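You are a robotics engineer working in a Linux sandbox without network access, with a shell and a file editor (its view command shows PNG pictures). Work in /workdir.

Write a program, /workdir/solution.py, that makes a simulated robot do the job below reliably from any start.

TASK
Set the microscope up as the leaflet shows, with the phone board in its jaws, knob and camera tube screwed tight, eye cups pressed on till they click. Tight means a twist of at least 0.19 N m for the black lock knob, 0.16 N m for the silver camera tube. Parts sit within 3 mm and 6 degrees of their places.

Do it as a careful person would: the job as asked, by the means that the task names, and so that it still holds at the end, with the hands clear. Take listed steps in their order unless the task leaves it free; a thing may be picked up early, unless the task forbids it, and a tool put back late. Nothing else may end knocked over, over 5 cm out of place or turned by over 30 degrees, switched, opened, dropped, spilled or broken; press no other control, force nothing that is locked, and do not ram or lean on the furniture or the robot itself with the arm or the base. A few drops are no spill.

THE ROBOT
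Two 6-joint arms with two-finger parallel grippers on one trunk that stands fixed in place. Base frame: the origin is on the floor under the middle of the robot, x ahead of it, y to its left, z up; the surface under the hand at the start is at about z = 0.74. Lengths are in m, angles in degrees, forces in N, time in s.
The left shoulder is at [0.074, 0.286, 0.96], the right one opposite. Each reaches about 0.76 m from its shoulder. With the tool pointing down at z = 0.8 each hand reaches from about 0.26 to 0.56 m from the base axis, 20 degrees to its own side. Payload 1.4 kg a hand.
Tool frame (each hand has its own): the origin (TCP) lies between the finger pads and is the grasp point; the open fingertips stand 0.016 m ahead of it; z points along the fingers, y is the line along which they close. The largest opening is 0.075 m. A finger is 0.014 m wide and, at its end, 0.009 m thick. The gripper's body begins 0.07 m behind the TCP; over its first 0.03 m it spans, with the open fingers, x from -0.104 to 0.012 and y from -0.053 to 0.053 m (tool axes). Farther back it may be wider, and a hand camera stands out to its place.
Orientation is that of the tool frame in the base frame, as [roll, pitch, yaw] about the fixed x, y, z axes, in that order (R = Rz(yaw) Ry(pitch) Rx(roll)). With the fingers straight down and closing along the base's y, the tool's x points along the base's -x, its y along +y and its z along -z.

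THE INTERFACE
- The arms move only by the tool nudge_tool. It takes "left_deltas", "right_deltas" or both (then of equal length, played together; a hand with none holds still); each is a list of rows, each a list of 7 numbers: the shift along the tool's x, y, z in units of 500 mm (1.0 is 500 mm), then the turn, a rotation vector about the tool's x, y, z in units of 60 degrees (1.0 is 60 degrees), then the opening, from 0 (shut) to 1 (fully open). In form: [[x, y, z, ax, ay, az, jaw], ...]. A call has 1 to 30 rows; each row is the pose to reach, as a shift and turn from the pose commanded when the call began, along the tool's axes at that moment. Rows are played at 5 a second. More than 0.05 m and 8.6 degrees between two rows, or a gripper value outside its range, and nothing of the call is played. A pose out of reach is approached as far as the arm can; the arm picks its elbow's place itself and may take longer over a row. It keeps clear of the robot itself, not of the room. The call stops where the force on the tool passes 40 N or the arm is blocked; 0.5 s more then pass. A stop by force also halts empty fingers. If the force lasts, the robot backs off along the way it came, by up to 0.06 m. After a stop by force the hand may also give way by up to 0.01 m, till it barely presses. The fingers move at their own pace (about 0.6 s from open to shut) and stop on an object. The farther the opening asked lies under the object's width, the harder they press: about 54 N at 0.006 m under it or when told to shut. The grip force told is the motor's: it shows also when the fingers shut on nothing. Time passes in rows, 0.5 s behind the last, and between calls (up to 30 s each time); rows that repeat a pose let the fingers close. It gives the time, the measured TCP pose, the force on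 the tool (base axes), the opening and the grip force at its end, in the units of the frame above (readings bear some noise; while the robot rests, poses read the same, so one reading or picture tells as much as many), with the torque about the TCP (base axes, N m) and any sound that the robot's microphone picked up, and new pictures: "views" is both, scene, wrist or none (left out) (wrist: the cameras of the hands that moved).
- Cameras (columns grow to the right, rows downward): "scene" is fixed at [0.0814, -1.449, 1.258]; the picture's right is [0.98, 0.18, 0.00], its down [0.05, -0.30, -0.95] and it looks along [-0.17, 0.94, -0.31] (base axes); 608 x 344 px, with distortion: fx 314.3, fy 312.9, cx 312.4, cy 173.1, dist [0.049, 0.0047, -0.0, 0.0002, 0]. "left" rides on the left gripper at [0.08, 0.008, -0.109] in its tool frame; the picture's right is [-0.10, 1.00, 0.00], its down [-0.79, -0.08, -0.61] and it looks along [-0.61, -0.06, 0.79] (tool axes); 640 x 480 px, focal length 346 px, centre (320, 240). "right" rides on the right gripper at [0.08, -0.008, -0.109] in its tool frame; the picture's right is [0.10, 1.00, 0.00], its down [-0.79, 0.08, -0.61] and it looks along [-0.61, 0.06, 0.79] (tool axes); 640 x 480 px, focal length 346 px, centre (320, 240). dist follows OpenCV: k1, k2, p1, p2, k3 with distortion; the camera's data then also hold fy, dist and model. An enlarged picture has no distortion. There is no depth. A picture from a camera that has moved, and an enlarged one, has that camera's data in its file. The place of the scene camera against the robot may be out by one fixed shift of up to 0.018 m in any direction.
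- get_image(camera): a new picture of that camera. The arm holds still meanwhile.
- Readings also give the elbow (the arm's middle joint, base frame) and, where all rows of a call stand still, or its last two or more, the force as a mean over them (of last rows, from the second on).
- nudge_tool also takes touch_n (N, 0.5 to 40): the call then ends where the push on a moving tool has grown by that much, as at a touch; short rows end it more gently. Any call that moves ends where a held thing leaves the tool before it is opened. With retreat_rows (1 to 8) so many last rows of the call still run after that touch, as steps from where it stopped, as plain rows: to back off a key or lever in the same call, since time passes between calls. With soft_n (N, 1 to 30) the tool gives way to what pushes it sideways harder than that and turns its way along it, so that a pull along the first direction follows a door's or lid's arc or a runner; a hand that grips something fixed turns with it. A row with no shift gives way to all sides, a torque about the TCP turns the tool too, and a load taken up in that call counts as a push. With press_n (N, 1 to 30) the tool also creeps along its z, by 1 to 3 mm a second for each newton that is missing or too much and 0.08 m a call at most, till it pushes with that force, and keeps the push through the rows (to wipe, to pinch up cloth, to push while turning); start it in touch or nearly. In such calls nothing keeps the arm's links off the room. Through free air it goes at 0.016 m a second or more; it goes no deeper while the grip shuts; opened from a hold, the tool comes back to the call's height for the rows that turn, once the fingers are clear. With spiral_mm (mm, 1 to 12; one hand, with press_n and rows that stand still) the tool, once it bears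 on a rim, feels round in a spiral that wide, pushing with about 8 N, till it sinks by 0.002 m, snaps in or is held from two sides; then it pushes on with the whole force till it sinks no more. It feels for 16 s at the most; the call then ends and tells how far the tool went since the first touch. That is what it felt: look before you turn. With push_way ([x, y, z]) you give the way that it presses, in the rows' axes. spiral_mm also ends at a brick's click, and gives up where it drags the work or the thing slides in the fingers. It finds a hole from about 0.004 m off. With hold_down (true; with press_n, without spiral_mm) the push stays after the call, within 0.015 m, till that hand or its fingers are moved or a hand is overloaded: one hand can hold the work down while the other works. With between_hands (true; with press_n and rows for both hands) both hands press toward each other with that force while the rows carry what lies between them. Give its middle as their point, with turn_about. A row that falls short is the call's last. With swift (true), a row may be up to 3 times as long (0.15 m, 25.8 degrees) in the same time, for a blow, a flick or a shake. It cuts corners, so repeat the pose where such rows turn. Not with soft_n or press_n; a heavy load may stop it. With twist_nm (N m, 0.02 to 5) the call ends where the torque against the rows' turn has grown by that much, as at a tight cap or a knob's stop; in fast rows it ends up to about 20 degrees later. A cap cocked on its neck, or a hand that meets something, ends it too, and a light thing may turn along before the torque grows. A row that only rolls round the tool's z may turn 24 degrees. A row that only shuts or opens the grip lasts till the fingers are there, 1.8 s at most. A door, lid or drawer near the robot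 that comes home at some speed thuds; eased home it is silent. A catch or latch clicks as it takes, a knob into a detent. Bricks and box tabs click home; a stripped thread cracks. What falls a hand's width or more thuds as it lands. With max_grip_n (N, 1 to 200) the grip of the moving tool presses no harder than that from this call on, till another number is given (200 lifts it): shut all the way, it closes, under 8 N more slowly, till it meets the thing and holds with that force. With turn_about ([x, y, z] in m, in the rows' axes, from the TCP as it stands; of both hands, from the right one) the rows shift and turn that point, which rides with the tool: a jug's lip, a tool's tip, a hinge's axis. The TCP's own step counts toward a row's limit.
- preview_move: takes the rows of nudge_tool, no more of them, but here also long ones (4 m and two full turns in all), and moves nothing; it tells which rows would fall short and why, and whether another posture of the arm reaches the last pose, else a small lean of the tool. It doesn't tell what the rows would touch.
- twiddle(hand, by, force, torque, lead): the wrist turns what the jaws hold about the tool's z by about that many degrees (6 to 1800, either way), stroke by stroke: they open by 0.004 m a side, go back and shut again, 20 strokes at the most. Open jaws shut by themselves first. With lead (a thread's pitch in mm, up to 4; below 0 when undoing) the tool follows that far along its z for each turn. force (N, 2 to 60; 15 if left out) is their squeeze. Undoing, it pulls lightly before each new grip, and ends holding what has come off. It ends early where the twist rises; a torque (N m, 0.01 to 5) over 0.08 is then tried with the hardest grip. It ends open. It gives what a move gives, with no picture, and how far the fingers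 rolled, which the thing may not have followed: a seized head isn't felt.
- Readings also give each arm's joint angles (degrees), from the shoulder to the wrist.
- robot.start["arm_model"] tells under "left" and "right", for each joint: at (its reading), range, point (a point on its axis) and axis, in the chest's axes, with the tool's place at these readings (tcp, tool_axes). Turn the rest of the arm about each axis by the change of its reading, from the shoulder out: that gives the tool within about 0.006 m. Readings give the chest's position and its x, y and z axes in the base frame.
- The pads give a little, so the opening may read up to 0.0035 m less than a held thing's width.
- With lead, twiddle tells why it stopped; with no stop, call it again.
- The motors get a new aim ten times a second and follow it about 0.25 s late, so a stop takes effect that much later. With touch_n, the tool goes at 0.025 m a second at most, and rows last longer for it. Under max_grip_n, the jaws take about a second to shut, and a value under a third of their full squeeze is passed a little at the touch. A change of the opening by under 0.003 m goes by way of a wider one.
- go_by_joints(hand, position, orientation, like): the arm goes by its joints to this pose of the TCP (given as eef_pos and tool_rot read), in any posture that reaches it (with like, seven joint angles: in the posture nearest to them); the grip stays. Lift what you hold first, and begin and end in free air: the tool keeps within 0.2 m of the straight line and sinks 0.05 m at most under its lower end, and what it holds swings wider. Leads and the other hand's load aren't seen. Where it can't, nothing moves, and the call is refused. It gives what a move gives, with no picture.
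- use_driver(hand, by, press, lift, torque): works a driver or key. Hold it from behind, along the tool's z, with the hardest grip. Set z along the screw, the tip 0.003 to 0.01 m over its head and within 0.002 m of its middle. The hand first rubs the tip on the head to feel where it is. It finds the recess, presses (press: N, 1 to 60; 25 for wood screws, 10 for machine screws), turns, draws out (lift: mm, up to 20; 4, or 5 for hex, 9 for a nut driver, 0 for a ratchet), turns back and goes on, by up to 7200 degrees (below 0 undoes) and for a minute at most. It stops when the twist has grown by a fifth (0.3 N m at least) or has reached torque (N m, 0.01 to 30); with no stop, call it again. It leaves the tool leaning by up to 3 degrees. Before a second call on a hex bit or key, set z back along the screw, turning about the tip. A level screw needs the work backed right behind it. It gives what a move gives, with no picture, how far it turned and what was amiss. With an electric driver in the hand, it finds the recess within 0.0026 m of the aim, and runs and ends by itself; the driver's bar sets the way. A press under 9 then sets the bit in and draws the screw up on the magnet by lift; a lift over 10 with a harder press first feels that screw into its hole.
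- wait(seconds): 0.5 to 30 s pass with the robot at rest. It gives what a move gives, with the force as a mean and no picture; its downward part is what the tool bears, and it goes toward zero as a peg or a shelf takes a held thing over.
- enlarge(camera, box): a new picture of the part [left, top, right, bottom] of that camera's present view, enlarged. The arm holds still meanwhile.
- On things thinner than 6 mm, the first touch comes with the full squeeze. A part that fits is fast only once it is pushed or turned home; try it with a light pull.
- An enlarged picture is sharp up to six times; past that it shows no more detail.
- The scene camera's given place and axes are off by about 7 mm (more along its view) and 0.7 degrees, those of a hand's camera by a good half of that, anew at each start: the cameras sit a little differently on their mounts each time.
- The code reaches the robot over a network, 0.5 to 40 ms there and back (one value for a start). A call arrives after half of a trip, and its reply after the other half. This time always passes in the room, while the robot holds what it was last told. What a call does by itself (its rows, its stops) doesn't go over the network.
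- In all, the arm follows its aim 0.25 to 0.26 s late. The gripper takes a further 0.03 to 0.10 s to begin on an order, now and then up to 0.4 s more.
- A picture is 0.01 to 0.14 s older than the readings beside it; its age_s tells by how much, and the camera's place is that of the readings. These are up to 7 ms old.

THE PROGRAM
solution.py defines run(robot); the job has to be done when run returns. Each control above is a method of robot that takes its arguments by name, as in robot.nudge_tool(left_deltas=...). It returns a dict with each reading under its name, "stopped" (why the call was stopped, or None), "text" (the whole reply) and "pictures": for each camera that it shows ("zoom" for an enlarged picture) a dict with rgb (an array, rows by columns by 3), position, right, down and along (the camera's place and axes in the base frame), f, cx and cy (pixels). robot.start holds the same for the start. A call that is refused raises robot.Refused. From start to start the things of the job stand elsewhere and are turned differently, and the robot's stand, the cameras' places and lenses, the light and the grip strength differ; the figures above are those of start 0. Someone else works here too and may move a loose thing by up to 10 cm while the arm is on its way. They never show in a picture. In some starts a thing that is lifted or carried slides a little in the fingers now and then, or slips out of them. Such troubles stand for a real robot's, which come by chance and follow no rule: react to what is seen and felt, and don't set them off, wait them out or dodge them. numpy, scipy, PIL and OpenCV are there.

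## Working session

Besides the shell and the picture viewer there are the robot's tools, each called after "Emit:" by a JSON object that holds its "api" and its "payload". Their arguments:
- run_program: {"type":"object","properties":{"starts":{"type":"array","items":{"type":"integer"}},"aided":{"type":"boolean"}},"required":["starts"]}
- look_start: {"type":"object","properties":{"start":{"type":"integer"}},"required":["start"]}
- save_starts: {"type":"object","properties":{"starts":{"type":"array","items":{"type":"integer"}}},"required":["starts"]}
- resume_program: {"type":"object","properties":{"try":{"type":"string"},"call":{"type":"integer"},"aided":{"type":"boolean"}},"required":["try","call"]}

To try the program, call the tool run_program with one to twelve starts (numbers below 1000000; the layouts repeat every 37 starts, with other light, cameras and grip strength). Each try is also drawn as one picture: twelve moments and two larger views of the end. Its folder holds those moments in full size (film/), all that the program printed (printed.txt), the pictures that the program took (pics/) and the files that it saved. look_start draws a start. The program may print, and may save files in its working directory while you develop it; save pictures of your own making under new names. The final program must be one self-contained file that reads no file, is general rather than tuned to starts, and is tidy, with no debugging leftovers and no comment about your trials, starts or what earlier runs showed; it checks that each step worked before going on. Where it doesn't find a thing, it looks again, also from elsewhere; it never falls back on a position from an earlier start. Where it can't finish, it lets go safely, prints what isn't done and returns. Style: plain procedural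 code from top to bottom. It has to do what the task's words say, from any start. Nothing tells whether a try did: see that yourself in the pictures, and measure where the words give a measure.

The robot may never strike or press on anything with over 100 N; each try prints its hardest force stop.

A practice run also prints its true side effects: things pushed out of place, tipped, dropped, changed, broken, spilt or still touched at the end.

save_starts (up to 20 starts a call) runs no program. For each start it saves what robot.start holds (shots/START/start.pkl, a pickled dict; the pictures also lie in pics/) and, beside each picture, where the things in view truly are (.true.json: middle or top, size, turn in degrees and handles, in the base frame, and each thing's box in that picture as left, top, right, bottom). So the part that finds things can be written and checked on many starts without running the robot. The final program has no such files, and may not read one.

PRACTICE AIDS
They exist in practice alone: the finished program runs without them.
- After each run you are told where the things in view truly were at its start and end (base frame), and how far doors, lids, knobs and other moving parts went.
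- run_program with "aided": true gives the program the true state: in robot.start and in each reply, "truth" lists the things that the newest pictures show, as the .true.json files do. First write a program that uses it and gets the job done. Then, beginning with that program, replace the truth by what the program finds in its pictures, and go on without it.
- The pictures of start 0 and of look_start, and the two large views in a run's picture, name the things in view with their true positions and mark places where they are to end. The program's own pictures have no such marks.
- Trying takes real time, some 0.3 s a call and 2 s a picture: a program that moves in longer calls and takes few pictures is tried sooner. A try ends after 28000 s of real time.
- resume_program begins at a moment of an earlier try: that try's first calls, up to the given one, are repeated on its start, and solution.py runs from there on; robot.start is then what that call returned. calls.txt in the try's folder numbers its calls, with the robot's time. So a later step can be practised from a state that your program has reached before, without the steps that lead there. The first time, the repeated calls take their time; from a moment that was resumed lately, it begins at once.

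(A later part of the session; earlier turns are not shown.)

```bash
cd /workdir; cat src/85_work.py
```

```text
# ----------------------------------------------------------------------------------------------
# Working: finding, picking up, fitting and checking
# ----------------------------------------------------------------------------------------------

BENCH = ((0.14, 0.76), (-0.66, 0.58))
SURROUNDINGS = ((0.3, 0.95), (-0.5, 0.8))
PARTS = tuple(GRIPS)
# Postures from which the two arms' cameras together see each place on the bench from several sides.
LOOKOUTS = np.array([(-10, -4, 98, 48, 90, 0), (-34, 4, 94, 79, 91, -74), (-6, 18, 85, 74, 108, -96), (10, 26, 63, 80, 91, -108),
                     (39, 41, 43, 80, 93, -91), (43, 10, 86, 79, 86, 16), (25, -16, 106, 82, 96, 18), (10, 7, 94, 81, 111, 110)], float)
# How many millimetres off its aim a part may come down on its place, where that is not one.
LEEWAY = {"plate": 0.6, "jaw": 0.55, "board": 0.6, "knob": 0.7, "tube": 0.7, "column": 1.5, "sleeve": 1.3, "arm": 1.5, "body": 1.5}
# Parts that may be worked round on the rim of their place.
STURDY = ("jaw", "lamp", "column", "sleeve", "arm", "camera", "eyepiece")
# For the threads: the twist that counts as tight (N m), and how far the part goes down as it is screwed on (mm).
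THREADS = {"knob": (0.19, 7), "tube": (0.16, 4)}
STROKE_STEP, SPARE_STEPS = 7.5, 3
TIME_ALLOWED = 5400


def sweep(world, variety=0):
    """Pictures of the whole bench from well above it, with the fingers shut so that they hide less."""
    views = []
    for hand in HANDS:
        for posture in LOOKOUTS if not held_by(world, hand) else ():
            world[hand]["jaw"] = 0.0
            posture = posture + variety * world["dice"].normal(0, [8, 4, 5, 0, 8, 25])
            views += view_from(world, hand, np.clip(posture - np.outer([0, 10, 20], [0, 1, 0, 0, 0, 0]), JOINT_LOW + 4, JOINT_HIGH - 4))
        world[hand]["jaw"] = float(not held_by(world, hand))
    return views


def survey(world):
    """Finds all things, and learns the errors of the arms and cameras on the way."""
    world["floor"] = TABLE + 0.17
    views = sweep(world)
    if not search(world, views, ["base"], BENCH, 0):
        raise Trouble("the base was not found")
    base = present(world, "base")[0]
    for hand in HANDS[::-1]:
        for aside, tilt, roll in ((0, 10, 80 * SIDE[hand]), (45 * SIDE[hand], 40, 0), (0, 10, -80 * SIDE[hand])):
            for view in view_of(world, hand, middle_of(world, base), 0.33, bearing(hand, middle_of(world, base)) + aside, tilt, roll):
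                study_fingers(world, view)
                views.append(view)
    worth = -norm(np.array([v["camera"][:3, 3] for v in views]) - middle_of(world, base))
    review(world, [views[k] for k in np.argsort(-worth)], [base])
    review(world, views, search(world, views, ["tray"], BENCH, 0))
    review(world, views, search(world, views, ["body", "arm"], BENCH))
    find_leaflet(world, views)
    find_table_edge(world, views)
    search(world, views, ["carton", "box"], SURROUNDINGS)
    review(world, views, search(world, views, PARTS, BENCH))
    world["floor"] = TABLE + max([0.07] + [2 * t["shape"]["radius"] for t in world["things"] if t["lost"] and t["kind"] in PARTS])
    for thing in present(world, *PARTS):
        if thing["kind"] in TOP_HEAVY or thing["score"] < 0.45:
            look_closely(world, thing, middle_of(world, thing))
    for thing in world["things"]:
        if thing["lost"] and thing["kind"] in PARTS and not hunt(world, thing, None):
            raise Trouble(f"the {thing['kind']} was not found")
    world.update({"floor": TABLE, "right end": min(middle_of(world, thing)[1] for thing in present(world)) - 0.01})


def nearest_hand(place):
    return "left" if place[1] > 0 else "right"


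def look_round(world, place, distance):
    """Pictures of a place from three sides, one after the other."""
    hand, turned = nearest_hand(place), world["dice"].uniform(-15, 15)
    if held_by(world, hand) and abs(place[1]) < 0.25:
        hand = HANDS[hand == "left"]
    for far, aside, tilt in ((1, 0, 15), (1.15, 50, 32), (1.15, -50, 32)):
        yield from view_of(world, hand, place, far * distance, bearing(hand, place) + aside + turned, tilt)


def seen_anew(world, thing):
    """Looks at a thing from other sides; tells whether it is near where it is believed to be."""
    for k, view in enumerate(look_round(world, middle_of(world, thing), 0.17 + thing["shape"]["radius"])):
        loosen(world, thing, *np.array((2, 3, 3, 3) if thing["on"] else (6, 0.1, 0.1, 3)) * (1 + k / 2))
        if believable(study(world, view, [thing]).get(thing["slot"])):
            return True
    return False


def look_closely(world, thing, place, reach=0.035):
    """Searches new pictures of a place, so far round it, for a thing; tells whether it was found."""
    views = []
    for view in look_round(world, place, min(0.13 + 1.4 * reach + 2 * thing["shape"]["radius"], 0.42)):
        study(world, view)
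        views.append(view)
    thing["lost"] = True
    others = [t for t in world["things"] if t["lost"] and t["kind"] == thing["kind"] and t is not thing]
    region = np.clip(place[:2, None] + [-reach, reach], *np.array(BENCH).T[..., None])
    search(dict(world, things=[t for t in world["things"] if not any(t is other for other in others)]), views, [thing["kind"]], region,
           3 * (thing["kind"] in PARTS))
    if not thing["lost"]:
        review(world, views, [thing])
    return not thing["lost"]


def follow_leads(world, thing):
    """Looks closely at the places that seemed most like a lost thing; tells whether it was at one of them."""
    leads, visited = sorted([lead for lead in world["leads"] if lead[1] == thing["kind"]], key=lambda lead: -lead[0]), []
    world["leads"] = [lead for lead in world["leads"] if lead[1] != thing["kind"]]
    for _, kind, at in leads:
        place = apply(at, thing["shape"]["middle"])
        if len(visited) < 3 and all(norm(place - old) > 0.03 for old in visited) and unclaimed(world, kind, at):
            visited.append(place)
            if look_closely(world, thing, place):
                return True
    return False


def hunt(world, thing, last):
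    """Looks for a lost thing where it last was, if that is known, then round that place, then all over the bench."""
    if last is not None and any(look_closely(world, thing, last, reach) for reach in (0.035, 0.14)):
        return True
    for variety in (0.5, 1):
        if follow_leads(world, thing):
            return True
        views = sweep(world, variety)
        review(world, views, present(world, "base", "tray"))
        for found in search(world, views, [thing["kind"]], BENCH, 2 * (thing["kind"] in PARTS)):
            review(world, views, [found])
            if variety < 1:
                look_closely(world, found, middle_of(world, found))
        if not thing["lost"]:
            return True
    return follow_leads(world, thing)


def find_again(world, thing):
    """Finds a thing that is not where it was believed to be."""
    thing["lost"], floor, last = False, world["floor"], middle_of(world, thing)
    if not ((thing["on"] or thing["kind"] not in PARTS) and seen_anew(world, thing)):
        thing.update(at=place_of(world, thing), lost=True, on=None, fitted=False)
        world.update(leads=[], floor=TABLE + (0.27 if thing["kind"] == "base" else max(2 * thing["shape"]["radius"], 0.07)))
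        try:
            if not hunt(world, thing, np.r_[last[:2], TABLE + 0.015]):
                raise Trouble(f"the {thing['kind']} was not found")
        finally:
            world["floor"] = floor
    thing["confirmed"] = norm(middle_of(world, thing) - last) < 0.008


def look_at(world, hand, thing):
    """Takes a picture and learns from it; gives the fit of this thing."""
    return study(world, take_view(world, hand), [thing]).get(thing["slot"])


def grip_spread(thing, *sizes):
    """A covariance, in a held thing's axes, from deviations in mm and degrees along and about the tool's axes."""
    to_own = adjoint(inverse(thing["at"]))
    return to_own @ np.diag(np.r_[np.array(sizes[:3]) * MM, np.radians(sizes[3:])] ** 2) @ to_own.T


def let_go(world, thing, on=None):
    hand = thing["on"]
    hand_over(world, thing, on)
    world[hand].update(load=NO_LOAD, droop=np.zeros(6))
    set_jaws(world, hand, min(thing["width"] + 0.011, OPENING))
    withdraw(world, hand, -BACK_OFF * tool_of(world, hand)[:3, 2])


def still_held(world, thing):
    """Checks the grip by its width; a thing that has gone is given up as lost."""
    hand = thing["on"]
    if world[hand]["width"] < thing["width"] - 0.006:
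        hand_over(world, thing, None)
        world[hand].update(load=NO_LOAD, droop=np.zeros(6))
        thing["lost"] = True
        raise Trouble(f"the {thing['kind']} left the fingers")


def reach_round(world, thing, hand, tool, opening):
    """Brings the open fingers round a thing, as this tool pose has it, after a close look; gives the pose taken.

    If that look fails on a thing that was just found unmoved, it is the look that is at fault."""
    arm, planned = world[hand], tool
    grasp = inverse(place_of(world, thing)) @ tool
    arm["jaw"] = float(opening / OPENING)
    travel(world, hand, reading_for(world, hand, tool @ shift(z=-BACK_OFF)))
    loosen(world, thing, *((0.5, 0.5, 0.3, 1) if thing["on"] else (2, 0.3, 0.3, 3)))
    thing.update(lost=belied(look_at(world, hand, thing)) and not thing["confirmed"], confirmed=False)
    if thing["lost"]:
        raise Trouble(f"the {thing['kind']} is not where it was")
    tools = place_of(world, thing) @ likenesses(thing["kind"]) @ grasp
    tool, jolts = tools[angle_of(inverse(planned) @ tools).argmin()], 0
    glide(world, hand, tool @ shift(z=0.008 - BACK_OFF), tool, from_afar=True)
    for slack in (1, 1.3, 1.7, 2.1, 2.5):
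        off = to_twist(inverse(tool) @ tool_of(world, hand))
        if (np.abs(off[:3]) < slack * np.array([0.002, 0.002, 0.0014])).all():
            return tool
        if slack == 2.5 or norm(off[:3]) > 0.014 / slack or arm["adrift"]:
            break
        jolts = trim(world, hand, tool, jolts)
    arm["failures"].append(reading_for(world, hand, tool))
    withdraw(world, hand, -BACK_OFF * tool[:3, 2])
    raise Trouble(f"the fingers did not get round the {thing['kind']}")


def pick_up(world, thing, move):
    hand, arm = move["hand"], world[move["hand"]]
    tool = reach_round(world, thing, hand, move["tool"], move["opening"])
    grasp = inverse(place_of(world, thing)) @ tool
    if move["skewed"]:
        skew = inverse(move["square"]) @ move["tool"]
        grasp = grasp @ inverse(skew) @ shift(x=skew[0, 3])
    set_jaws(world, hand, 0, max_grip_n=25 if thing["kind"] == "board" else 200)
    if not -0.0045 < arm["width"] - move["width"] < 0.002:
        set_jaws(world, hand, max(arm["width"] + 0.008, move["opening"]))
        withdraw(world, hand, -BACK_OFF * tool[:3, 2])
        thing["lost"] = True
        raise Trouble(f"the fingers did not close on the {thing['kind']} as they should")
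    centred = inverse(grasp @ from_twist(to_twist(inverse(tool) @ tool_of(world, hand)) * [1, 0, 1, 0, 1, 0]))
    tray = next((tray for tray in present(world, "tray") if thing["sunk"] > 0.002 and (thing["on"] or tray) is tray), None)
    hand_over(world, thing, hand)
    thing.update(width=move["width"], fitted=False, taken=dict(move, tool=tool_of(world, hand), posture=arm["read"]))
    if move["skewed"]:
        thing["at"] = centred
        put_thing(world, thing, centred, grip_spread(thing, 2.5, 0.3, 2.5, 0.6, 7, 0.6), hand)
    else:
        world["spread"][slots(thing), slots(thing)] += grip_spread(thing, 0.6, 3, 0.4, 4, 1.2, 4)
        suppose(world, thing, centred, grip_spread(thing, 30, 0.25, 30, 0.5, 60, 0.5))
    arm["load"] = (KINDS[thing["kind"]][2], *apply(thing["at"], thing["shape"]["centre"]))
    if tray:
        return pull_out(world, thing, tray)
    withdraw(world, hand, move["station"]["way"] * (move["station"]["travel"] + 0.03), 0.006)
    return check_grip(world, thing, fresh=True)


def pull_out(world, thing, tray):
    """Draws a held thing out of its hole, leaning toward the middle of the light tray, which might else hang on it."""
    hand, start, foot = thing["on"], tool_of(world, thing["on"]), place_of(world, thing)[:3, 3]
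    axis = np.cross(UP, middle_of(world, tray) - foot)
    for lean in (2, 4, -2):
        tool = pose(None, foot) @ turn(axis, lean * min(norm(axis) / 0.05, 1)) @ pose(None, -foot) @ start
        follow(world, hand, np.vstack([[start], shift(z=np.arange(0.001, thing["sunk"] + 0.034, 0.005)) @ tool]))
        loosen(world, tray, 1.5, 0.05, 0.05, 1)
        if check_grip(world, thing, tray, fresh=True):
            return
        glide(world, hand, tool_of(world, hand), start)
    let_go(world, thing)
    thing["lost"] = tray["lost"] = True
    raise Trouble(f"the {thing['kind']} sticks in the tray")


def slid_lengthwise(view, scene, spread, fit):
    """The fit of a long thing, the first in the scene, that accounts for clearly more edges if it has slid down; or None."""
    shape, at = scene[0]
    fits = [match(view, [(shape, at @ mm(z=-drop))] + scene[1:], 0, 4 * spread) for drop in (20, 40, 60)]
    least = 1.15 * (fit["fit"] - 0.4) * fit["length"] + 20 if fit else 0
    fits = [each for each in fits if believable(each) and each["fit"] > 0.62 and (each["fit"] - 0.4) * each["length"] > least]
    return max(fits, key=lambda each: (each["fit"] - 0.4) * each["length"], default=None)


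def check_grip(world, thing, *others, fresh=False):
    """Sees whether a thing has slid in the fingers, and how far; tells whether the others may be where they are believed."""
    still_held(world, thing)
    view = take_view(world, thing["on"])
    scene = scene_of(world, view, [thing] + [t for t in present(world) if t is not thing])
    wide = grip_spread(thing, 3, 0.3, 3, 0.7, 7, 0.7)
    fit = match(view, scene, 0, wide)
    if fit and fit["fit"] < 0.6:
        farther = match(view, scene, 0, 9 * wide)
        fit = farther if believable(farther) and farther["fit"] > max(fit["fit"] + 0.15, 0.56) else fit
    if thing["kind"] == "column" and (lower := slid_lengthwise(view, scene, wide, fit)):
        put_thing(world, thing, mount_of(world, thing["on"]) @ lower["at"], wide, thing["on"])
        fit, fresh = None, True
    slid = believable(fit) and fit["slid"] > (4 if fresh else 1.3)
    if slid:
        world["spread"][slots(thing), slots(thing)] += wide * min(fit["slid"] / 6, 3) ** 2
    fits = study(world, view, others + (thing,) * bool(slid or fresh))
    world[thing["on"]]["load"] = (KINDS[thing["kind"]][2], *apply(thing["at"], thing["shape"]["centre"]))
    fits = [fits.get(other["slot"]) for other in others]
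    return any(map(believable, fits)) or not any(map(belied, fits))


def foot_of(thing):
    """The corners of the end with which a thing goes into its place, in its own axes."""
    at, form, half, low, _ = thing["shape"]["solids"][0]
    return apply(at, [(x * half[0], y * half[1], low) for x in (-1, 1) for y in (-1, 1)] if form == "square" else [(0, 0, low)])
< truncated lines 285-367 >
...e table, or on the tray."""
    hand, seat = move["hand"], move["tool"] @ thing["at"]
    travel(world, hand, reading_for(world, hand, shift(z=0.03) @ move["tool"]))
    trays = [tray for tray in present(world, "tray") if solid_distance(tray["shape"], (inverse(tray["at"]) @ seat)[:3, 3]) < 0.02]
    for tray in trays:
        loosen(world, tray, 1, 0.01, 0.01, 0.5)
    if not check_grip(world, thing, *trays):
        trays[0]["lost"] = True
        raise Trouble("the tray is not where it was")
    tool = seat @ inverse(thing["at"])
    glide(world, hand, shift(z=0.02) @ tool, shift(z=-0.003) @ tool, 0.004, from_afar=True)
    let_go(world, thing)
    loosen(world, thing, 1.5, 3, 4, 3)
    suppose(world, thing, seat, upright_spread(thing["shape"], seat, 30, 0.3, 0.6, 30))
    thing["left at"] = thing["left at"] + [seat]
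    thing.update(sunk=move["station"]["travel"], lost=belied(look_at(world, hand, thing)))


def misfit(thing, seat):
    """How many metres and degrees a thing on its host is from this seat."""
    off = inverse(seat) @ thing["at"]
    middle = thing["shape"]["middle"]
    return norm(apply(off, middle) - middle), angle_of(off @ likenesses(thing["kind"])).min() \
        if KINDS[thing["kind"]][1] != ROUND else angle_between(off[:3, 2], UP)


def seat_stations(world, kind, seats, depth):
    return [station(place_of(world, host) @ at, host, depth, (place_of(world, host) @ at)[:3, 2], twist=30 * (kind in THREADS))
            for host, at in seats]


def put_aside(world, thing, centres, radii):
    """Carries a thing to a free place outside these balls; tells whether there was a way."""
    for _ in range(6):
        goals = [stop for stop in resting_stations(world, thing, 12) if stop["host"] is None and
                 (norm(centres - apply(stop["at"], thing["shape"]["middle"])) - radii).min() > thing["shape"]["radius"] + 0.01]
        move = next_move(world, thing, goals) if goals else None
        if move is None:
            return False
        carry_out(world, thing, move)
        if any(move["station"] is goal for goal in goals):
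            return True
    return False


def release(world, thing):
    """Sets a held thing down wherever that can be done, if need be where it was taken from."""
    world[thing["on"]]["failures"].append(thing["taken"]["posture"])
    if not put_aside(world, thing, np.zeros((1, 3)), 0):
        carry_out(world, thing, thing["taken"])


def lay_down(world, thing):
    """Lowers a held thing straight down till it touches something, and lets go."""
    lowest = apply(place_of(world, thing), thing["shape"]["points"])[:, 2].min()
    tool = tool_of(world, thing["on"])
    glide(world, thing["on"], tool, shift(z=TABLE - lowest) @ tool, touch_n=8)
    let_go(world, thing)


def make_room(world, thing, move):
    """Moves the loose parts away that stand in the way of a pushy plan; tells whether any was moved."""
    parts = [t for t in present(world, *PARTS) if t is not thing and not t["fitted"]]
    blockers, centres, radii = {}, [], []
    for h, hand in enumerate(HANDS):
        if len(links := move["chain"][move["chain"]["hand"] == h]):
            blockers.update({t["slot"]: t for t in parts
                             if room_prices(without_parts(world, t), thing, hand, move["stops"], links).max() >= NEVER})
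            balls = arm_balls(frames_at(world, hand, reading_for(world, hand, links["tool"])), links["opening"])
            centres.append(balls[0].reshape(-1, 3))
            radii.append(np.tile(balls[1], len(links)))
    return any([put_aside(world, other, np.vstack(centres), np.concatenate(radii)) for other in blockers.values()])


def shove(world, thing):
    """Pushes a thing that the fingers cannot get round to where it has more room; tells whether there was a way."""
    plan = None if thing["on"] or thing["shoves"] > 7 else best_shove(world, thing)
    if plan is None:
        return False
    thing["shoves"] += 1
    hand, tool, way, atop = plan
    start = inverse(place_of(world, thing)) @ tool
    world[hand]["jaw"] = 0.0
    travel(world, hand, reading_for(world, hand, shift(z=0.04) @ tool))
    loosen(world, thing, 2, 0.3, 0.3, 3)
    if not belied(look_at(world, hand, thing)):
        tool = pose(None, (place_of(world, thing) @ start)[:3, 3] * [1, 1, 0] + tool[2, 3] * UP) @ pose(tool[:3, :3])
        glide(world, hand, shift(z=0.032) @ tool, tool, from_afar=True)
        torques = atop * torques_for(hand, world[hand]["read"], tool[:3, 3], -5 * UP)
        if atop:
            tool = shift(z=-0.005) @ tool
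            glide(world, hand, shift(z=0.005) @ tool, tool, torques=torques)
        glide(world, hand, tool, pose(None, way + 0.007 * atop * unit(way)) @ tool, 0.004, torques=torques)
        thing["at"] = pose(None, 0.85 * way) @ thing["at"]
        glide(world, hand, tool_of(world, hand), pose(None, 0.04 * UP + 0.85 * way) @ tool)
    thing["lost"] = True
    return True


def stroke_room(world, thing, hand, tools, width):
    """For tool poses round a thing, whether the hand can take each."""
    q = reading_for(world, hand, tools)
    free = slack_of(q) > 3
    if free.any():
        free[free] = room_at(world, hand, q[free], width, thing, far=0.01) > 0.003
    return free


def best_stroke(world, thing, seat):
    """The hand and the tool poses of a long and steady clockwise stroke on a thing at this seat, and where to enter it."""
    grasps, widths, prices = grasps_of(thing["kind"])
    spins, best = turn("z", -np.arange(0, 360, STROKE_STEP)), (0, None, None)
    for k in np.argsort(-np.abs(grasps[:, 2, 2])):
        worth = (0.4 - 0.6 * grasps[k, 2, 2]) * (1 - 0.3 * prices[k])
        for hand in HANDS if grasps[k, 2, 2] < -0.2 and worth * 27 > best[0] else ():
            tools = seat @ spins @ grasps[k]
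            free = stroke_room(world, thing, hand, tools, loose_width(widths[k]))
            runs = np.cumprod([np.roll(free, -n) for n in range(27)], 0).sum(0)
            if worth * runs.max() > best[0] and runs.max() > SPARE_STEPS + 3:
                tools = np.roll(tools, -runs.argmax(), 0)[:runs.max() - SPARE_STEPS]
                entries = shift(z=0.007) @ tools @ shift(z=-BACK_OFF)
                ease = slack_of(reading_for(world, hand, entries)) * stroke_room(world, thing, hand, entries, loose_width(widths[k]))
                if ease.max() > 0:
                    best = worth * runs.max(), hand, tools, ease.argmax()
    if best[1] is None:
        raise Trouble(f"no way was found to turn the {thing['kind']}")
    return best[1:]


def start_thread(world, thing):
    """Turns a held thing that rests on its thread, pressing a little, as far as the hand can go."""
    hand, at = thing["on"], place_of(world, thing)
    tools = at @ shift(z=-0.003) @ turn("z", -np.arange(0, 120, STROKE_STEP)) @ inverse(thing["at"])
    free = stroke_room(world, thing, hand, shift(z=0.003) @ tools, thing["width"])
    exits = stroke_room(world, thing, hand, shift(z=0.003) @ tools @ shift(z=-BACK_OFF), loose_width(thing["width"]))
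    follow(world, hand, tools[:max([3, *np.flatnonzero(np.cumprod([True, *free[1:]]) * exits)]) + 1])


def twist_on(world, hand, reply, seat):
    """The torque with which a thing at this seat resists being turned clockwise, with the joints' friction in it."""
    lever = tool_of(world, hand)[:3, 3] - seat[:3, 3]
    return (reply[hand + "_wrist_torque"] + np.cross(lever, reply[hand + "_force"])) @ seat[:3, 2]


def tighten(world, hand, reply, seat, least):
    """Turns on in small steps till the twist is well over what is asked; tells whether it came to that."""
    arm = world[hand]
    for steps in range(round(SPARE_STEPS * STROKE_STEP / 1.5)):
        twist = twist_on(world, hand, reply, seat)
        if twist > least + 0.25 or (steps > 6 and twist < 0.2):
            return twist > least + 0.25
        tool = tool_of(world, hand)
        step = np.diff(reading_for(world, hand, np.array([tool, seat @ turn("z", -1.5) @ inverse(seat) @ tool])), axis=0)[0]
        reply = play(world, hand, [arm["aim"] + step / 2, arm["aim"] + step])
    return twist_on(world, hand, reply, seat) > least + 0.2


def screw_home(world, thing, seat):
    """Screws a thing that sits on its thread down to this pose on its host, stroke by stroke, till it is tight.

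    Each stroke begins a little before the fingers shut, lest the joints' friction be taken for the thread's.
    Fingers that slip off may have met the thread's end, so the next stroke is a short one that feels for it."""
    host, width, least = thing["on"], GRIPS[thing["kind"]][0][1] * MM, THREADS[thing["kind"]][0]
    hand, tools, entry = best_stroke(world, thing, place_of(world, host) @ seat)
    stroke = inverse(place_of(world, host) @ seat) @ tools
    arm, tight, slipped, away, limit = world[hand], False, False, True, 0.33
    for strokes_left in range(int(11 * 360 / STROKE_STEP / (len(tools) - 1)), -1, -1):
        if away:
            reach_round(world, thing, hand, shift(z=thing["at"][2, 3] - seat[2, 3]) @ tools[entry], loose_width(width))
        home = place_of(world, host) @ seat
        tools, begun = home @ stroke, home @ turn("z", -3) @ stroke[0]
        follow(world, hand, np.array([*way_round(world, hand, tools, 0), begun]))
        set_jaws(world, hand, 0, max_grip_n=200)
        gripped = abs(arm["width"] - width) < 0.003
        if gripped:
            reply = follow(world, hand, np.array([begun, *tools[1:3 if slipped else None]]), twist_nm=limit)
            slipped = arm["width"] < width - 0.006
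            if not slipped and (reply["stopped"] or twist_on(world, hand, reply, home) > 0.25):
                tight = tighten(world, hand, reply, home, least)
                limit = min(limit + 0.1 * bool(reply["stopped"]), 0.63)
        away = tight or slipped or arm["adrift"] or not gripped or not strokes_left
        set_jaws(world, hand, loose_width(width))
        if away:
            if len(way := way_round(world, hand, tools, entry)) > 1:
                follow(world, hand, way)
            withdraw(world, hand, -BACK_OFF * tool_of(world, hand)[:3, 2])
            put_thing(world, thing, seat @ mm(z=3 * (not tight)), spread_of(1, 3, 2, 2), host)
        if tight:
            return check_place(world, thing, hand)
    raise Trouble(f"the {thing['kind']} does not get tight")


def way_round(world, hand, tools, last):
    """Those of a row of tool poses from the one that the tool is nearest to up to the one with this number."""
    first = angle_of(inverse(tool_of(world, hand)) @ tools).argmin()
    return tools[np.linspace(first, last, abs(first - last) + 1).astype(int)]


def check_place(world, thing, hand):
    """Looks at a thing that has just been let go."""
    thing["lost"] = not (believable(look_at(world, hand, thing)) or seen_anew(world, thing))


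def carry_out(world, thing, move):
    """Picks a thing up, or leaves it at a station, as the move says."""
    stop = move["station"]
    if thing["on"] not in HANDS:
        pick_up(world, thing, move)
    elif stop["host"] is None:
        set_down(world, thing, move)
    elif lower_into(world, thing, move):
        if thing["kind"] in THREADS:
            start_thread(world, thing)
        let_go(world, thing, stop["host"])
        put_thing(world, thing, inverse(place_of(world, stop["host"])) @ stop["at"],
                  spread_of(1, 5 if stop["host"]["kind"] == "tray" else 1.5, 2, 2), stop["host"])
        thing["sunk"] = stop["travel"]
        check_place(world, thing, move["hand"])
    else:
        raise Trouble(f"the {thing['kind']} did not go in")


def sits_at(world, thing, host, seat):
    """Whether a thing is at this seat; one with a thread may be anywhere along it."""
    if thing["lost"] or thing["on"] is not host:
        return False
    if thing["kind"] in THREADS:
        gap, angle = misfit(thing, seat @ shift(z=(inverse(seat) @ thing["at"])[2, 3]))
        return gap < 0.003 and angle < 6
    gap, angle = misfit(thing, seat)
    if thing["kind"] == "cup":
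        return gap < 0.006 if world["clicked"] else gap < 0.0012 and angle < 4
    return (gap < 0.003 and angle < 5) if thing["kind"] in STURDY else (gap < 0.0022 and angle < 4)


def make_fast(world, thing, seat):
    """Tightens a thing that is at its seat, if it has a thread, and counts it as fitted."""
    if thing["kind"] in THREADS:
        seat = seat @ mm(z=-THREADS[thing["kind"]][1])
        screw_home(world, thing, seat)
        if thing["lost"] or misfit(thing, seat)[0] > 0.003:
            raise Trouble(f"the {thing['kind']} is tight but not home")
    suppose(world, thing, seat, spread_of(0.3, 0.2, 0.3, 0.4))
    thing["fitted"] = True


def change_seats(world, thing, seats, depth):
    """If a part can get only to the seat that its twin has, moves the twin on to the free one; tells whether it did."""
    for twin in present(world, thing["kind"]):
        if twin["fitted"] and thing["kind"] in TOP_HEAVY:
            emptied = dict(world, things=[t for t in world["things"] if t is not twin])
            if next_move(emptied, thing, seat_stations(world, thing["kind"], [(twin["on"], twin["at"])], depth)) and \
                    next_move(world, twin, seat_stations(world, thing["kind"], seats, depth)):
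                twin["fitted"] = False
                fit_one(world, [twin], seats, depth)
                return True
    return False


def fit_one(world, parts, seats, depth):
    """Brings one of these parts to one of these seats, each a host and a pose on it, or clears the way for that."""
    for _ in range(24):
        if world["clock"] > TIME_ALLOWED:
            break
        for thing in [*things_of(world, "base", "tray"), *parts]:
            if thing["lost"]:
                find_again(world, thing)
        for thing, (host, seat) in itertools.product(parts, seats):
            if sits_at(world, thing, host, seat):
                return make_fast(world, thing, seat)
        goals = seat_stations(world, parts[0]["kind"], seats, depth)
        parts, moves = [t for t in parts if t["on"] in HANDS] or parts, []
        for thing in parts:
            if not any(move["price"] < 6 for _, move in moves) and (move := next_move(world, thing, goals)):
                moves.append((thing, move))
        if moves:
            thing, move = min(moves, key=lambda pair: pair[1]["price"])
            carry_out(world, thing, move)
            parts = [thing]
        elif parts[0]["on"] in HANDS:
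            release(world, parts[0])
        elif change_seats(world, parts[0], seats, depth):
            return None
        elif not any((move := next_move(world, thing, goals, pushy=True)) and make_room(world, thing, move) or shove(world, thing)
                     for thing in parts):
            raise Trouble(f"no way was found to bring the {parts[0]['kind']} to its place")
    raise Trouble(f"the {parts[0]['kind']} did not get to its place")
```

```bash
cd /workdir; cat src/90_run.py; cat dev/harness.py; cat dev/build.py; cat dev/build_logged.py
```

```text
# ----------------------------------------------------------------------------------------------
# The leaflet's steps
# ----------------------------------------------------------------------------------------------

EYE_TUBES = [BODY_HEAD @ mm(x, 0, -22) for x in (30, -30)]
# The part, what it goes on, its seats there, and how many millimetres it slides in.
STEPS = [
    ("plate", "base", [mm(0, -33.5, 20)], 4.2),
    ("jaw", "plate", [turn("z", spin) @ mm(-39.4, 0, 1) for spin in (0, 180)], 9),
    ("board", "plate", [mm(z=19)], 9),
    ("lamp", "base", [mm(x, 33.5, 21) for x in (72, -72)], 17),
    ("column", "base", [mm(0, 71.5, 20)], 46),
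    ("sleeve", "column", [mm(z=46)], 100),
    ("arm", "column", [mm(z=94)], 52),
    ("knob", "column", [mm(z=152)], 2),
    ("body", "arm", [mm(0, -105, -24.8)], 44.5),
    ("tube", "body", [mm(0, 20, 93)], 4.5),
    ("camera", "tube", [mm(z=14)], 20),
    ("eyepiece", "body", EYE_TUBES, 22),
    ("cup", "eyepiece", [mm(z=45.5)], 6.5),
]


def free_seats(world, kind, host_kind, poses):
    return [(host, at) for host in world["things"] if host["kind"] == host_kind for at in poses
            if not any(t["fitted"] and t["kind"] == kind and t["on"]["slot"] == host["slot"] and misfit(t, at)[0] < 0.01 for t in world["things"])]


def clear_ahead(world):
    """Moves those parts away from the base that would be hard to get at once the microscope stands tall."""
    future, awkward = dict(world, things=[dict(thing) for thing in world["things"]]), []
    base = middle_of(world, present(world, "base")[0])
    for kind, host_kind, poses, depth in STEPS:
        for real, thing in zip(world["things"], future["things"]):
            if thing["kind"] == kind and not thing["fitted"]:
                seats = free_seats(future, kind, host_kind, poses)
                if not thing["lost"] and host_kind != "base" and norm(middle_of(future, thing) - base) < 0.3:
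                    move = next_move(future, thing, seat_stations(future, kind, seats, depth * MM))
                    awkward += [real] * (move is None or bool(move["skewed"]))
                thing.update(on=seats[0][0], at=seats[0][1], fitted=True, lost=False)
    for thing in awkward:
        put_aside(world, thing, base[None], 0.2)


def set_free(world, kind):
    """Checks what the hands hold and sets it down unless it is of this kind; finds the things that were lost from sight."""
    for thing in things_of(world, "base", "tray", *PARTS):
        if thing["on"] in HANDS:
            check_grip(world, thing)
        if thing["on"] in HANDS and thing["kind"] != kind:
            release(world, thing)
        if thing["lost"]:
            find_again(world, thing)


def do_step(world, kind, host_kind, poses, depth):
    """Fits all parts of a kind, trying again after each trouble."""
    troubles, cleared = 0, kind != "column"
    while parts := [thing for thing in things_of(world, kind) if not thing["fitted"]]:
        try:
            set_free(world, kind)
            if not cleared:
                cleared = True
                clear_ahead(world)
            fit_one(world, parts, free_seats(world, kind, host_kind, poses), depth * MM)
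        except (Trouble, world["robot"].Refused, ValueError) as trouble:
            troubles += 1 + 3 * str(trouble).startswith("no way") + 5 * str(trouble).endswith("not found")
            if troubles > 13 or world["clock"] > TIME_ALLOWED:
                raise
            print(f"Trying again: {trouble}.")


def stand_clear(world):
    """Sets down what the hands may still hold and takes them away from the bench."""
    for hand in sorted(HANDS, key=lambda hand: -np.abs(world[hand]["read"] - PARK).max()):
        for attempt in range(2):
            try:
                if thing := held_by(world, hand):
                    (release, lay_down)[attempt](world, thing)
                travel(world, hand, PARK)
            except (Trouble, world["robot"].Refused, ValueError) as trouble:
                print(f"While clearing the {hand} hand: {trouble}.")


def run(robot):
    world = new_world(robot)
    try:
        survey(world)
        for step in STEPS:
            do_step(world, *step)
    except (Trouble, robot.Refused, ValueError) as trouble:
        print(f"Giving up: {trouble}.")
    stand_clear(world)
    missing = [thing["kind"] for thing in things_of(world, *PARTS) if not thing["fitted"]]
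    print(f"Not fitted: {', '.join(missing)}." if missing else "The microscope is set up.")
"""dev harness: execs src, logs to log.txt, saves states. CONFIG comes from solution.py"""
import sys, traceback, copy
sys.path.insert(0,'/workdir/dev')
import lib
from lib import *
G=lib.__dict__
class Capped(BaseException): pass
CAP=[1e9]
class Wrap:
    def __init__(s,r,n=0): s.r=r; s.n=n; s.start=r.start; s.Refused=r.Refused; s.last=None; s.truth={}; s.rec=[]
    def __getattr__(s,k):
        f=getattr(s.r,k)
        def g(**kw):
            s.n+=1
            if time.time()-T0>CAP[0]: raise Capped()
            try: r=f(**kw)
            except s.r.Refused as e: say('REFUSED',k,str(e)[:200]); raise
            s.last=r
            for t in r.get('truth') or []: s.truth[t['name'],len([1 for u in r['truth'][:r['truth'].index(t)] if u['name']==t['name']])]=t
            if r.get('stopped'): say('STOPPED',r['stopped'][:90])
            far=[l for l in r['text'].split('\n') if 'out of reach' in l]
            if far: say('SHORT',far[0][40:200])
            snd=[l for l in r['text'].split('\n') if 'sound' in l.lower() or 'heard' in l.lower()]
            if snd: say('SOUND',snd)
            return r
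        return g
R=None; T0=time.time()
def say(*a):
    with open('log.txt','a') as f: print(f"[{R.n if R else 0} {time.time()-T0:.0f}s]",*a,file=f)
def f1(v,k=1): return ' '.join(f'{x*k:.1f}' for x in np.ravel(v))
def f2(v,k=1): return ' '.join(f'{x*k:.2f}' for x in np.ravel(v))
def tw(t): return f1(t[:3],1e3)+' | '+f1(np.degrees(t[3:]))
def strip(w):
    w=dict(w); w['robot']=None; return w
def dump(w,name): pickle.dump((R.n if R else 0,strip(w)),open(name+'.pkl','wb'))
def load(path,robot=None):
    if os.path.basename(path)[0]=='v':
        import show
        v,w=show.load_view(path.split('/')[-2],os.path.basename(path)[1:-4]); n=v['n']
        study(w,v,[t for t in w['things'] if t['on'] and not t['fitted']])
    else: n,w=pickle.load(open(path,'rb'))
    w['robot']=robot or type('R',(),{'Refused':KeyError}); w.setdefault('clicked',False); w.setdefault('leads',[]); w.setdefault('clock',0.); [(t.setdefault('score',1),t.setdefault('shoves',0),t.setdefault('left at',[]),t.setdefault('misses',0),t.setdefault('confirmed',False)) for t in w['things']]; w.setdefault('dice',np.random.default_rng(0))
    for t in w['things']: t['shape']=shape_of(t['kind'])
    if 'edge' not in w:
        w['edge']=(min(apply(place_of(w,t),t['shape']['points'])[:,0].min() for t in present(w))-.008,0); w['right end']=min(middle_of(w,t)[1] for t in present(w))-.01
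    for h in HANDS:
        w[h]['adrift']=w[h]['adrift'] or np.abs(w[h]['read']-PARK).max()<5
        if np.ndim(w[h]['load'])==0: w[h].update(load=(w[h]['load'],0,0,0),droop=np.zeros(6))
    return n,w
def wrap(name,after=None,before=None):
    f=G[name]
    def g(*a,**k):
        if before: before(*a,**k)
        r=f(*a,**k)
        if after: after(r,*a,**k)
        return r
    G[name]=g
def truth_err(w,t):
    T=[u for u in (R.last.get('truth') or []) if NAME.get(u['name'])==t['kind']]
    if not T: return ''
    d=min((middle_of(w,t)-u['centre'] for u in T),key=norm)
    return ' err '+f1(d,1e3)
def hooks():
    def b_study(w,v,first=(),others=True):
        if others and 'n' not in v:
            v['n']=R.n; ww=strip(w); ww['things']=None
            pickle.dump((dict(v,tones=None),copy.deepcopy([dict(t,shape=None,on=(t['on']['slot'] if isinstance(t['on'],dict) else t['on'])) for t in w['things']]),ww),open(f'v{R.n}.pkl','wb'))
    def a_study(fits,w,v,first=(),others=True):
        if not others and not len(first)==1 or 'n' not in v: return
        by={t['slot']:t for t in w['things']}
        say(' look',' ; '.join((by[s]['kind']+(' None' if f is None else f" {f['fit']:.2f}/{f['surprise']:.1f}"+(f" [{tw(f['moved'])}]{truth_err(w,by[s])}" if by[s] in first and (not by[s]['fitted'] and by[s]['kind']!='base') else truth_err(w,by[s]) if by[s]['kind']=='base' else ''))) for s,f in fits.items() if by[s] in first))
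    wrap('study',a_study,b_study)
    def a_play(r,w,h,aims,**o):
        R.rec.append((R.n,h,np.array(aims),w[h]['read'],w[h]['load'],r[h+'_force'],r[h+'_wrist_torque'],w[h]['width']))
        if np.abs(w[h]['read']-aims[-1]).max()>6 and not r['stopped']: say('FAR',f1(aims[-1]-w[h]['read']),r['stopped'])
    wrap('play',a_play)
    wrap('match',lambda r,v,sc,i,*a:i==0 and 'n' not in v and len(sc)>20 and 'paints' not in v and say(' grip',r and (f2(r['fit']),'slid',f1(r['slid']))))
    wrap('height_over',lambda r,*a:say(' h',f1(r,1e3)))
    wrap('line_up',lambda r,w,h,*a:say(' line_up miss',f2(r[1],1e3)))
    def a_follow(r,w,h,tools,*a,**k):
        if len(tools)>5 and angle_of(inverse(tools[0])@tools[4])>25 and not r['stopped']: return
        say(' follow',f1(norm(tools[-1][:3,3]-tools[0][:3,3]),1e3),'off(world)',f1(tool_of(w,h)[:3,3]-tools[-1][:3,3],1e3),'ang',f1(angle_of(inverse(tools[-1])@tool_of(w,h))),'F',f1(r[h+'_force']))
    wrap('follow',a_follow)
    wrap('trim',lambda r,w,h,t,j:say(' trim',f1(tool_of(w,h)[:3,3]-t[:3,3],1e3),'jolt',f1(np.max(j))))
    wrap('work_in',None,lambda *a:say(' work_in'))
    wrap('next_move',lambda r,w,t,g,*a,**k:say('MOVE',t['kind'],r and (r['hand'],round(r['price'],2),'goal' if any(r['station'] is x for x in g) else f1(r['station']['at'][:2,3],1e3)+' rest %d'%angle_between(r['station']['at'][:3,2],UP),'tilt',round(float(angle_between(r['tool'][:3,2],-UP))),f1(reading_for(w,r['hand'],r['tool'])))))
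    wrap('set_jaws',lambda r,w,h,*a,**k:sys._getframe(2).f_code.co_name!='screw_home' and say(' jaws',f1(w[h]['width'],1e3),f1(r[h+'_gripper_force'])))
    wrap('settle',lambda r,w,t,*a:say('FOUND',t['kind'],f1(middle_of(w,t),1e3),'tilt',round(float(angle_between(t['at'][:3,2],UP)))))
    wrap('twist_on',lambda r,*a:say(' twist',f2(r)))
    wrap('best_stroke',lambda r,w,*a:say('STROKE',r[0],len(r[1]),'tilt',round(float(angle_between(r[1][0][:3,2],-UP)))))
    wrap('put_aside',None,lambda w,t,*a:say('PUT ASIDE',t['kind'])); wrap('best_shove',lambda r,w,t:say('SHOVE',t['kind'],r and (r[0],f1(r[2],1e3),'atop' if r[3] else '',round(float(angle_between(r[1][:3,2],-UP)))))); wrap('change_seats',lambda r,*a:say('SWAP',r)); wrap('release',None,lambda *a:say('RELEASE'))
    wrap('guesses_for',lambda r,w,v,k,reg,care:care>1 and say(' guesses',k,care,len(v),' '.join(f'{s:.2f}{"*" if g is None else ""}/{angle_between(f[:3,2],UP):.0f}' for s,g,f in sorted(r,key=lambda g:-g[0])[:5])))
    wrap('find_again',None,lambda w,t:say('FIND AGAIN',t['kind']))
    def b_search(w,views,kinds,*a,**k):
        if kinds is PARTS or len(kinds)==1 and kinds[0] in PARTS: pickle.dump(([{k:v[k] for k in('rgb','camera','f','centre','size','hand','width','q')} for v in views],strip(w)),open(f'search{R.n}.pkl','wb'))
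    wrap('search',None,b_search)
    G['print']=lambda *a:say('PRINT',*a)
def main(robot,state=None,first=0,last=99,extra=None,skip=(),cap=4300,prep=None):
    global R
    CAP[0]=cap
    R=Wrap(robot); hooks()
    try:
        if state:
            R.n,w=load(state,R)
            if robot.start['clock']<1:
                R.n=0; hear(w,robot.start); [w[h].update(adrift=True,aim=w[h]['read'],jaw=1.) for h in HANDS]
            if prep: prep(w)
        else:
            w=new_world(R)
            try: G['survey'](w)
            except Trouble as e: say('FAILED survey',e); print('FAILED survey',e); w['floor']=TABLE; [t.update(lost=False,at=shift(2,2,0)) for t in w['things'] if t['lost'] and t['kind'] in PARTS]
            dump(w,'s0'); say('STATE s0 missing',[t['kind'] for t in w['things'] if t['lost']])
        for i,step in list(enumerate(STEPS))[first:last]:
            if i in skip: continue
            need={'board':'jaw','arm':'sleeve','knob':'arm'}.get(step[0],step[1])
            if need!='base' and not all(t['fitted'] for t in w['things'] if t['kind']==need): continue
            try: G['do_step'](w,*step); dump(w,f's{i+1}'); say(f'STATE s{i+1} after',step[0])
            except Exception as e:
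                dump(w,f'f{i}'); say('FAILED',step[0],repr(e) if isinstance(e,Trouble) else traceback.format_exc()); print('FAILED',step[0],repr(e)[:80])
                w['floor']=TABLE
                for t in w['things']:
                    if t['lost'] and t['kind']==step[0]: t.update(lost=False,on=None,at=shift(2,2,0))
                try: G['stand_clear'](w)
                except Exception: say(traceback.format_exc())
                dump(w,f's{i+1}'); say(f'STATE s{i+1} after failed',step[0])
        try: [G['travel'](w,h,PARK) for h in HANDS]
        except Trouble: pass
        if extra: extra(w)
    except Capped: say('CAPPED'); print('CAPPED'); dump(w,'capped')
    except Exception:
        say(traceback.format_exc()); print(traceback.format_exc()[-120:])
    pickle.dump(R.rec,open('rec.pkl','wb')); pickle.dump(R.truth,open('truth.pkl','wb'))
"""build.py [out] : concatenates src into one file"""
import glob,sys
out=sys.argv[1] if len(sys.argv)>1 else '/workdir/solution.py'
open(out,'w').write(''.join(open(f).read() for f in sorted(glob.glob('/workdir/src/[0-9]*.py'))))
"""build_logged.py "args" : one self-contained file with the logging hooks"""
import glob,sys,re
src=''.join(open(f).read() for f in sorted(glob.glob('/workdir/src/[0-9]*.py')))
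h=open('/workdir/dev/harness.py').read()
h=h[h.index('class Capped'):]
head='import os; os.environ["OMP_NUM_THREADS"]="1"; os.environ["OPENBLAS_NUM_THREADS"]="1"\nimport sys, traceback, copy, pickle, time\n'
open('/workdir/solution.py','w').write(head+src+'\n\nG=globals(); NAME={}; show_print=print\n'+h.replace("; print(","; show_print(").replace(": print(",": show_print(")+f'\ndef run(robot): main(robot,{sys.argv[1]})\n')
```

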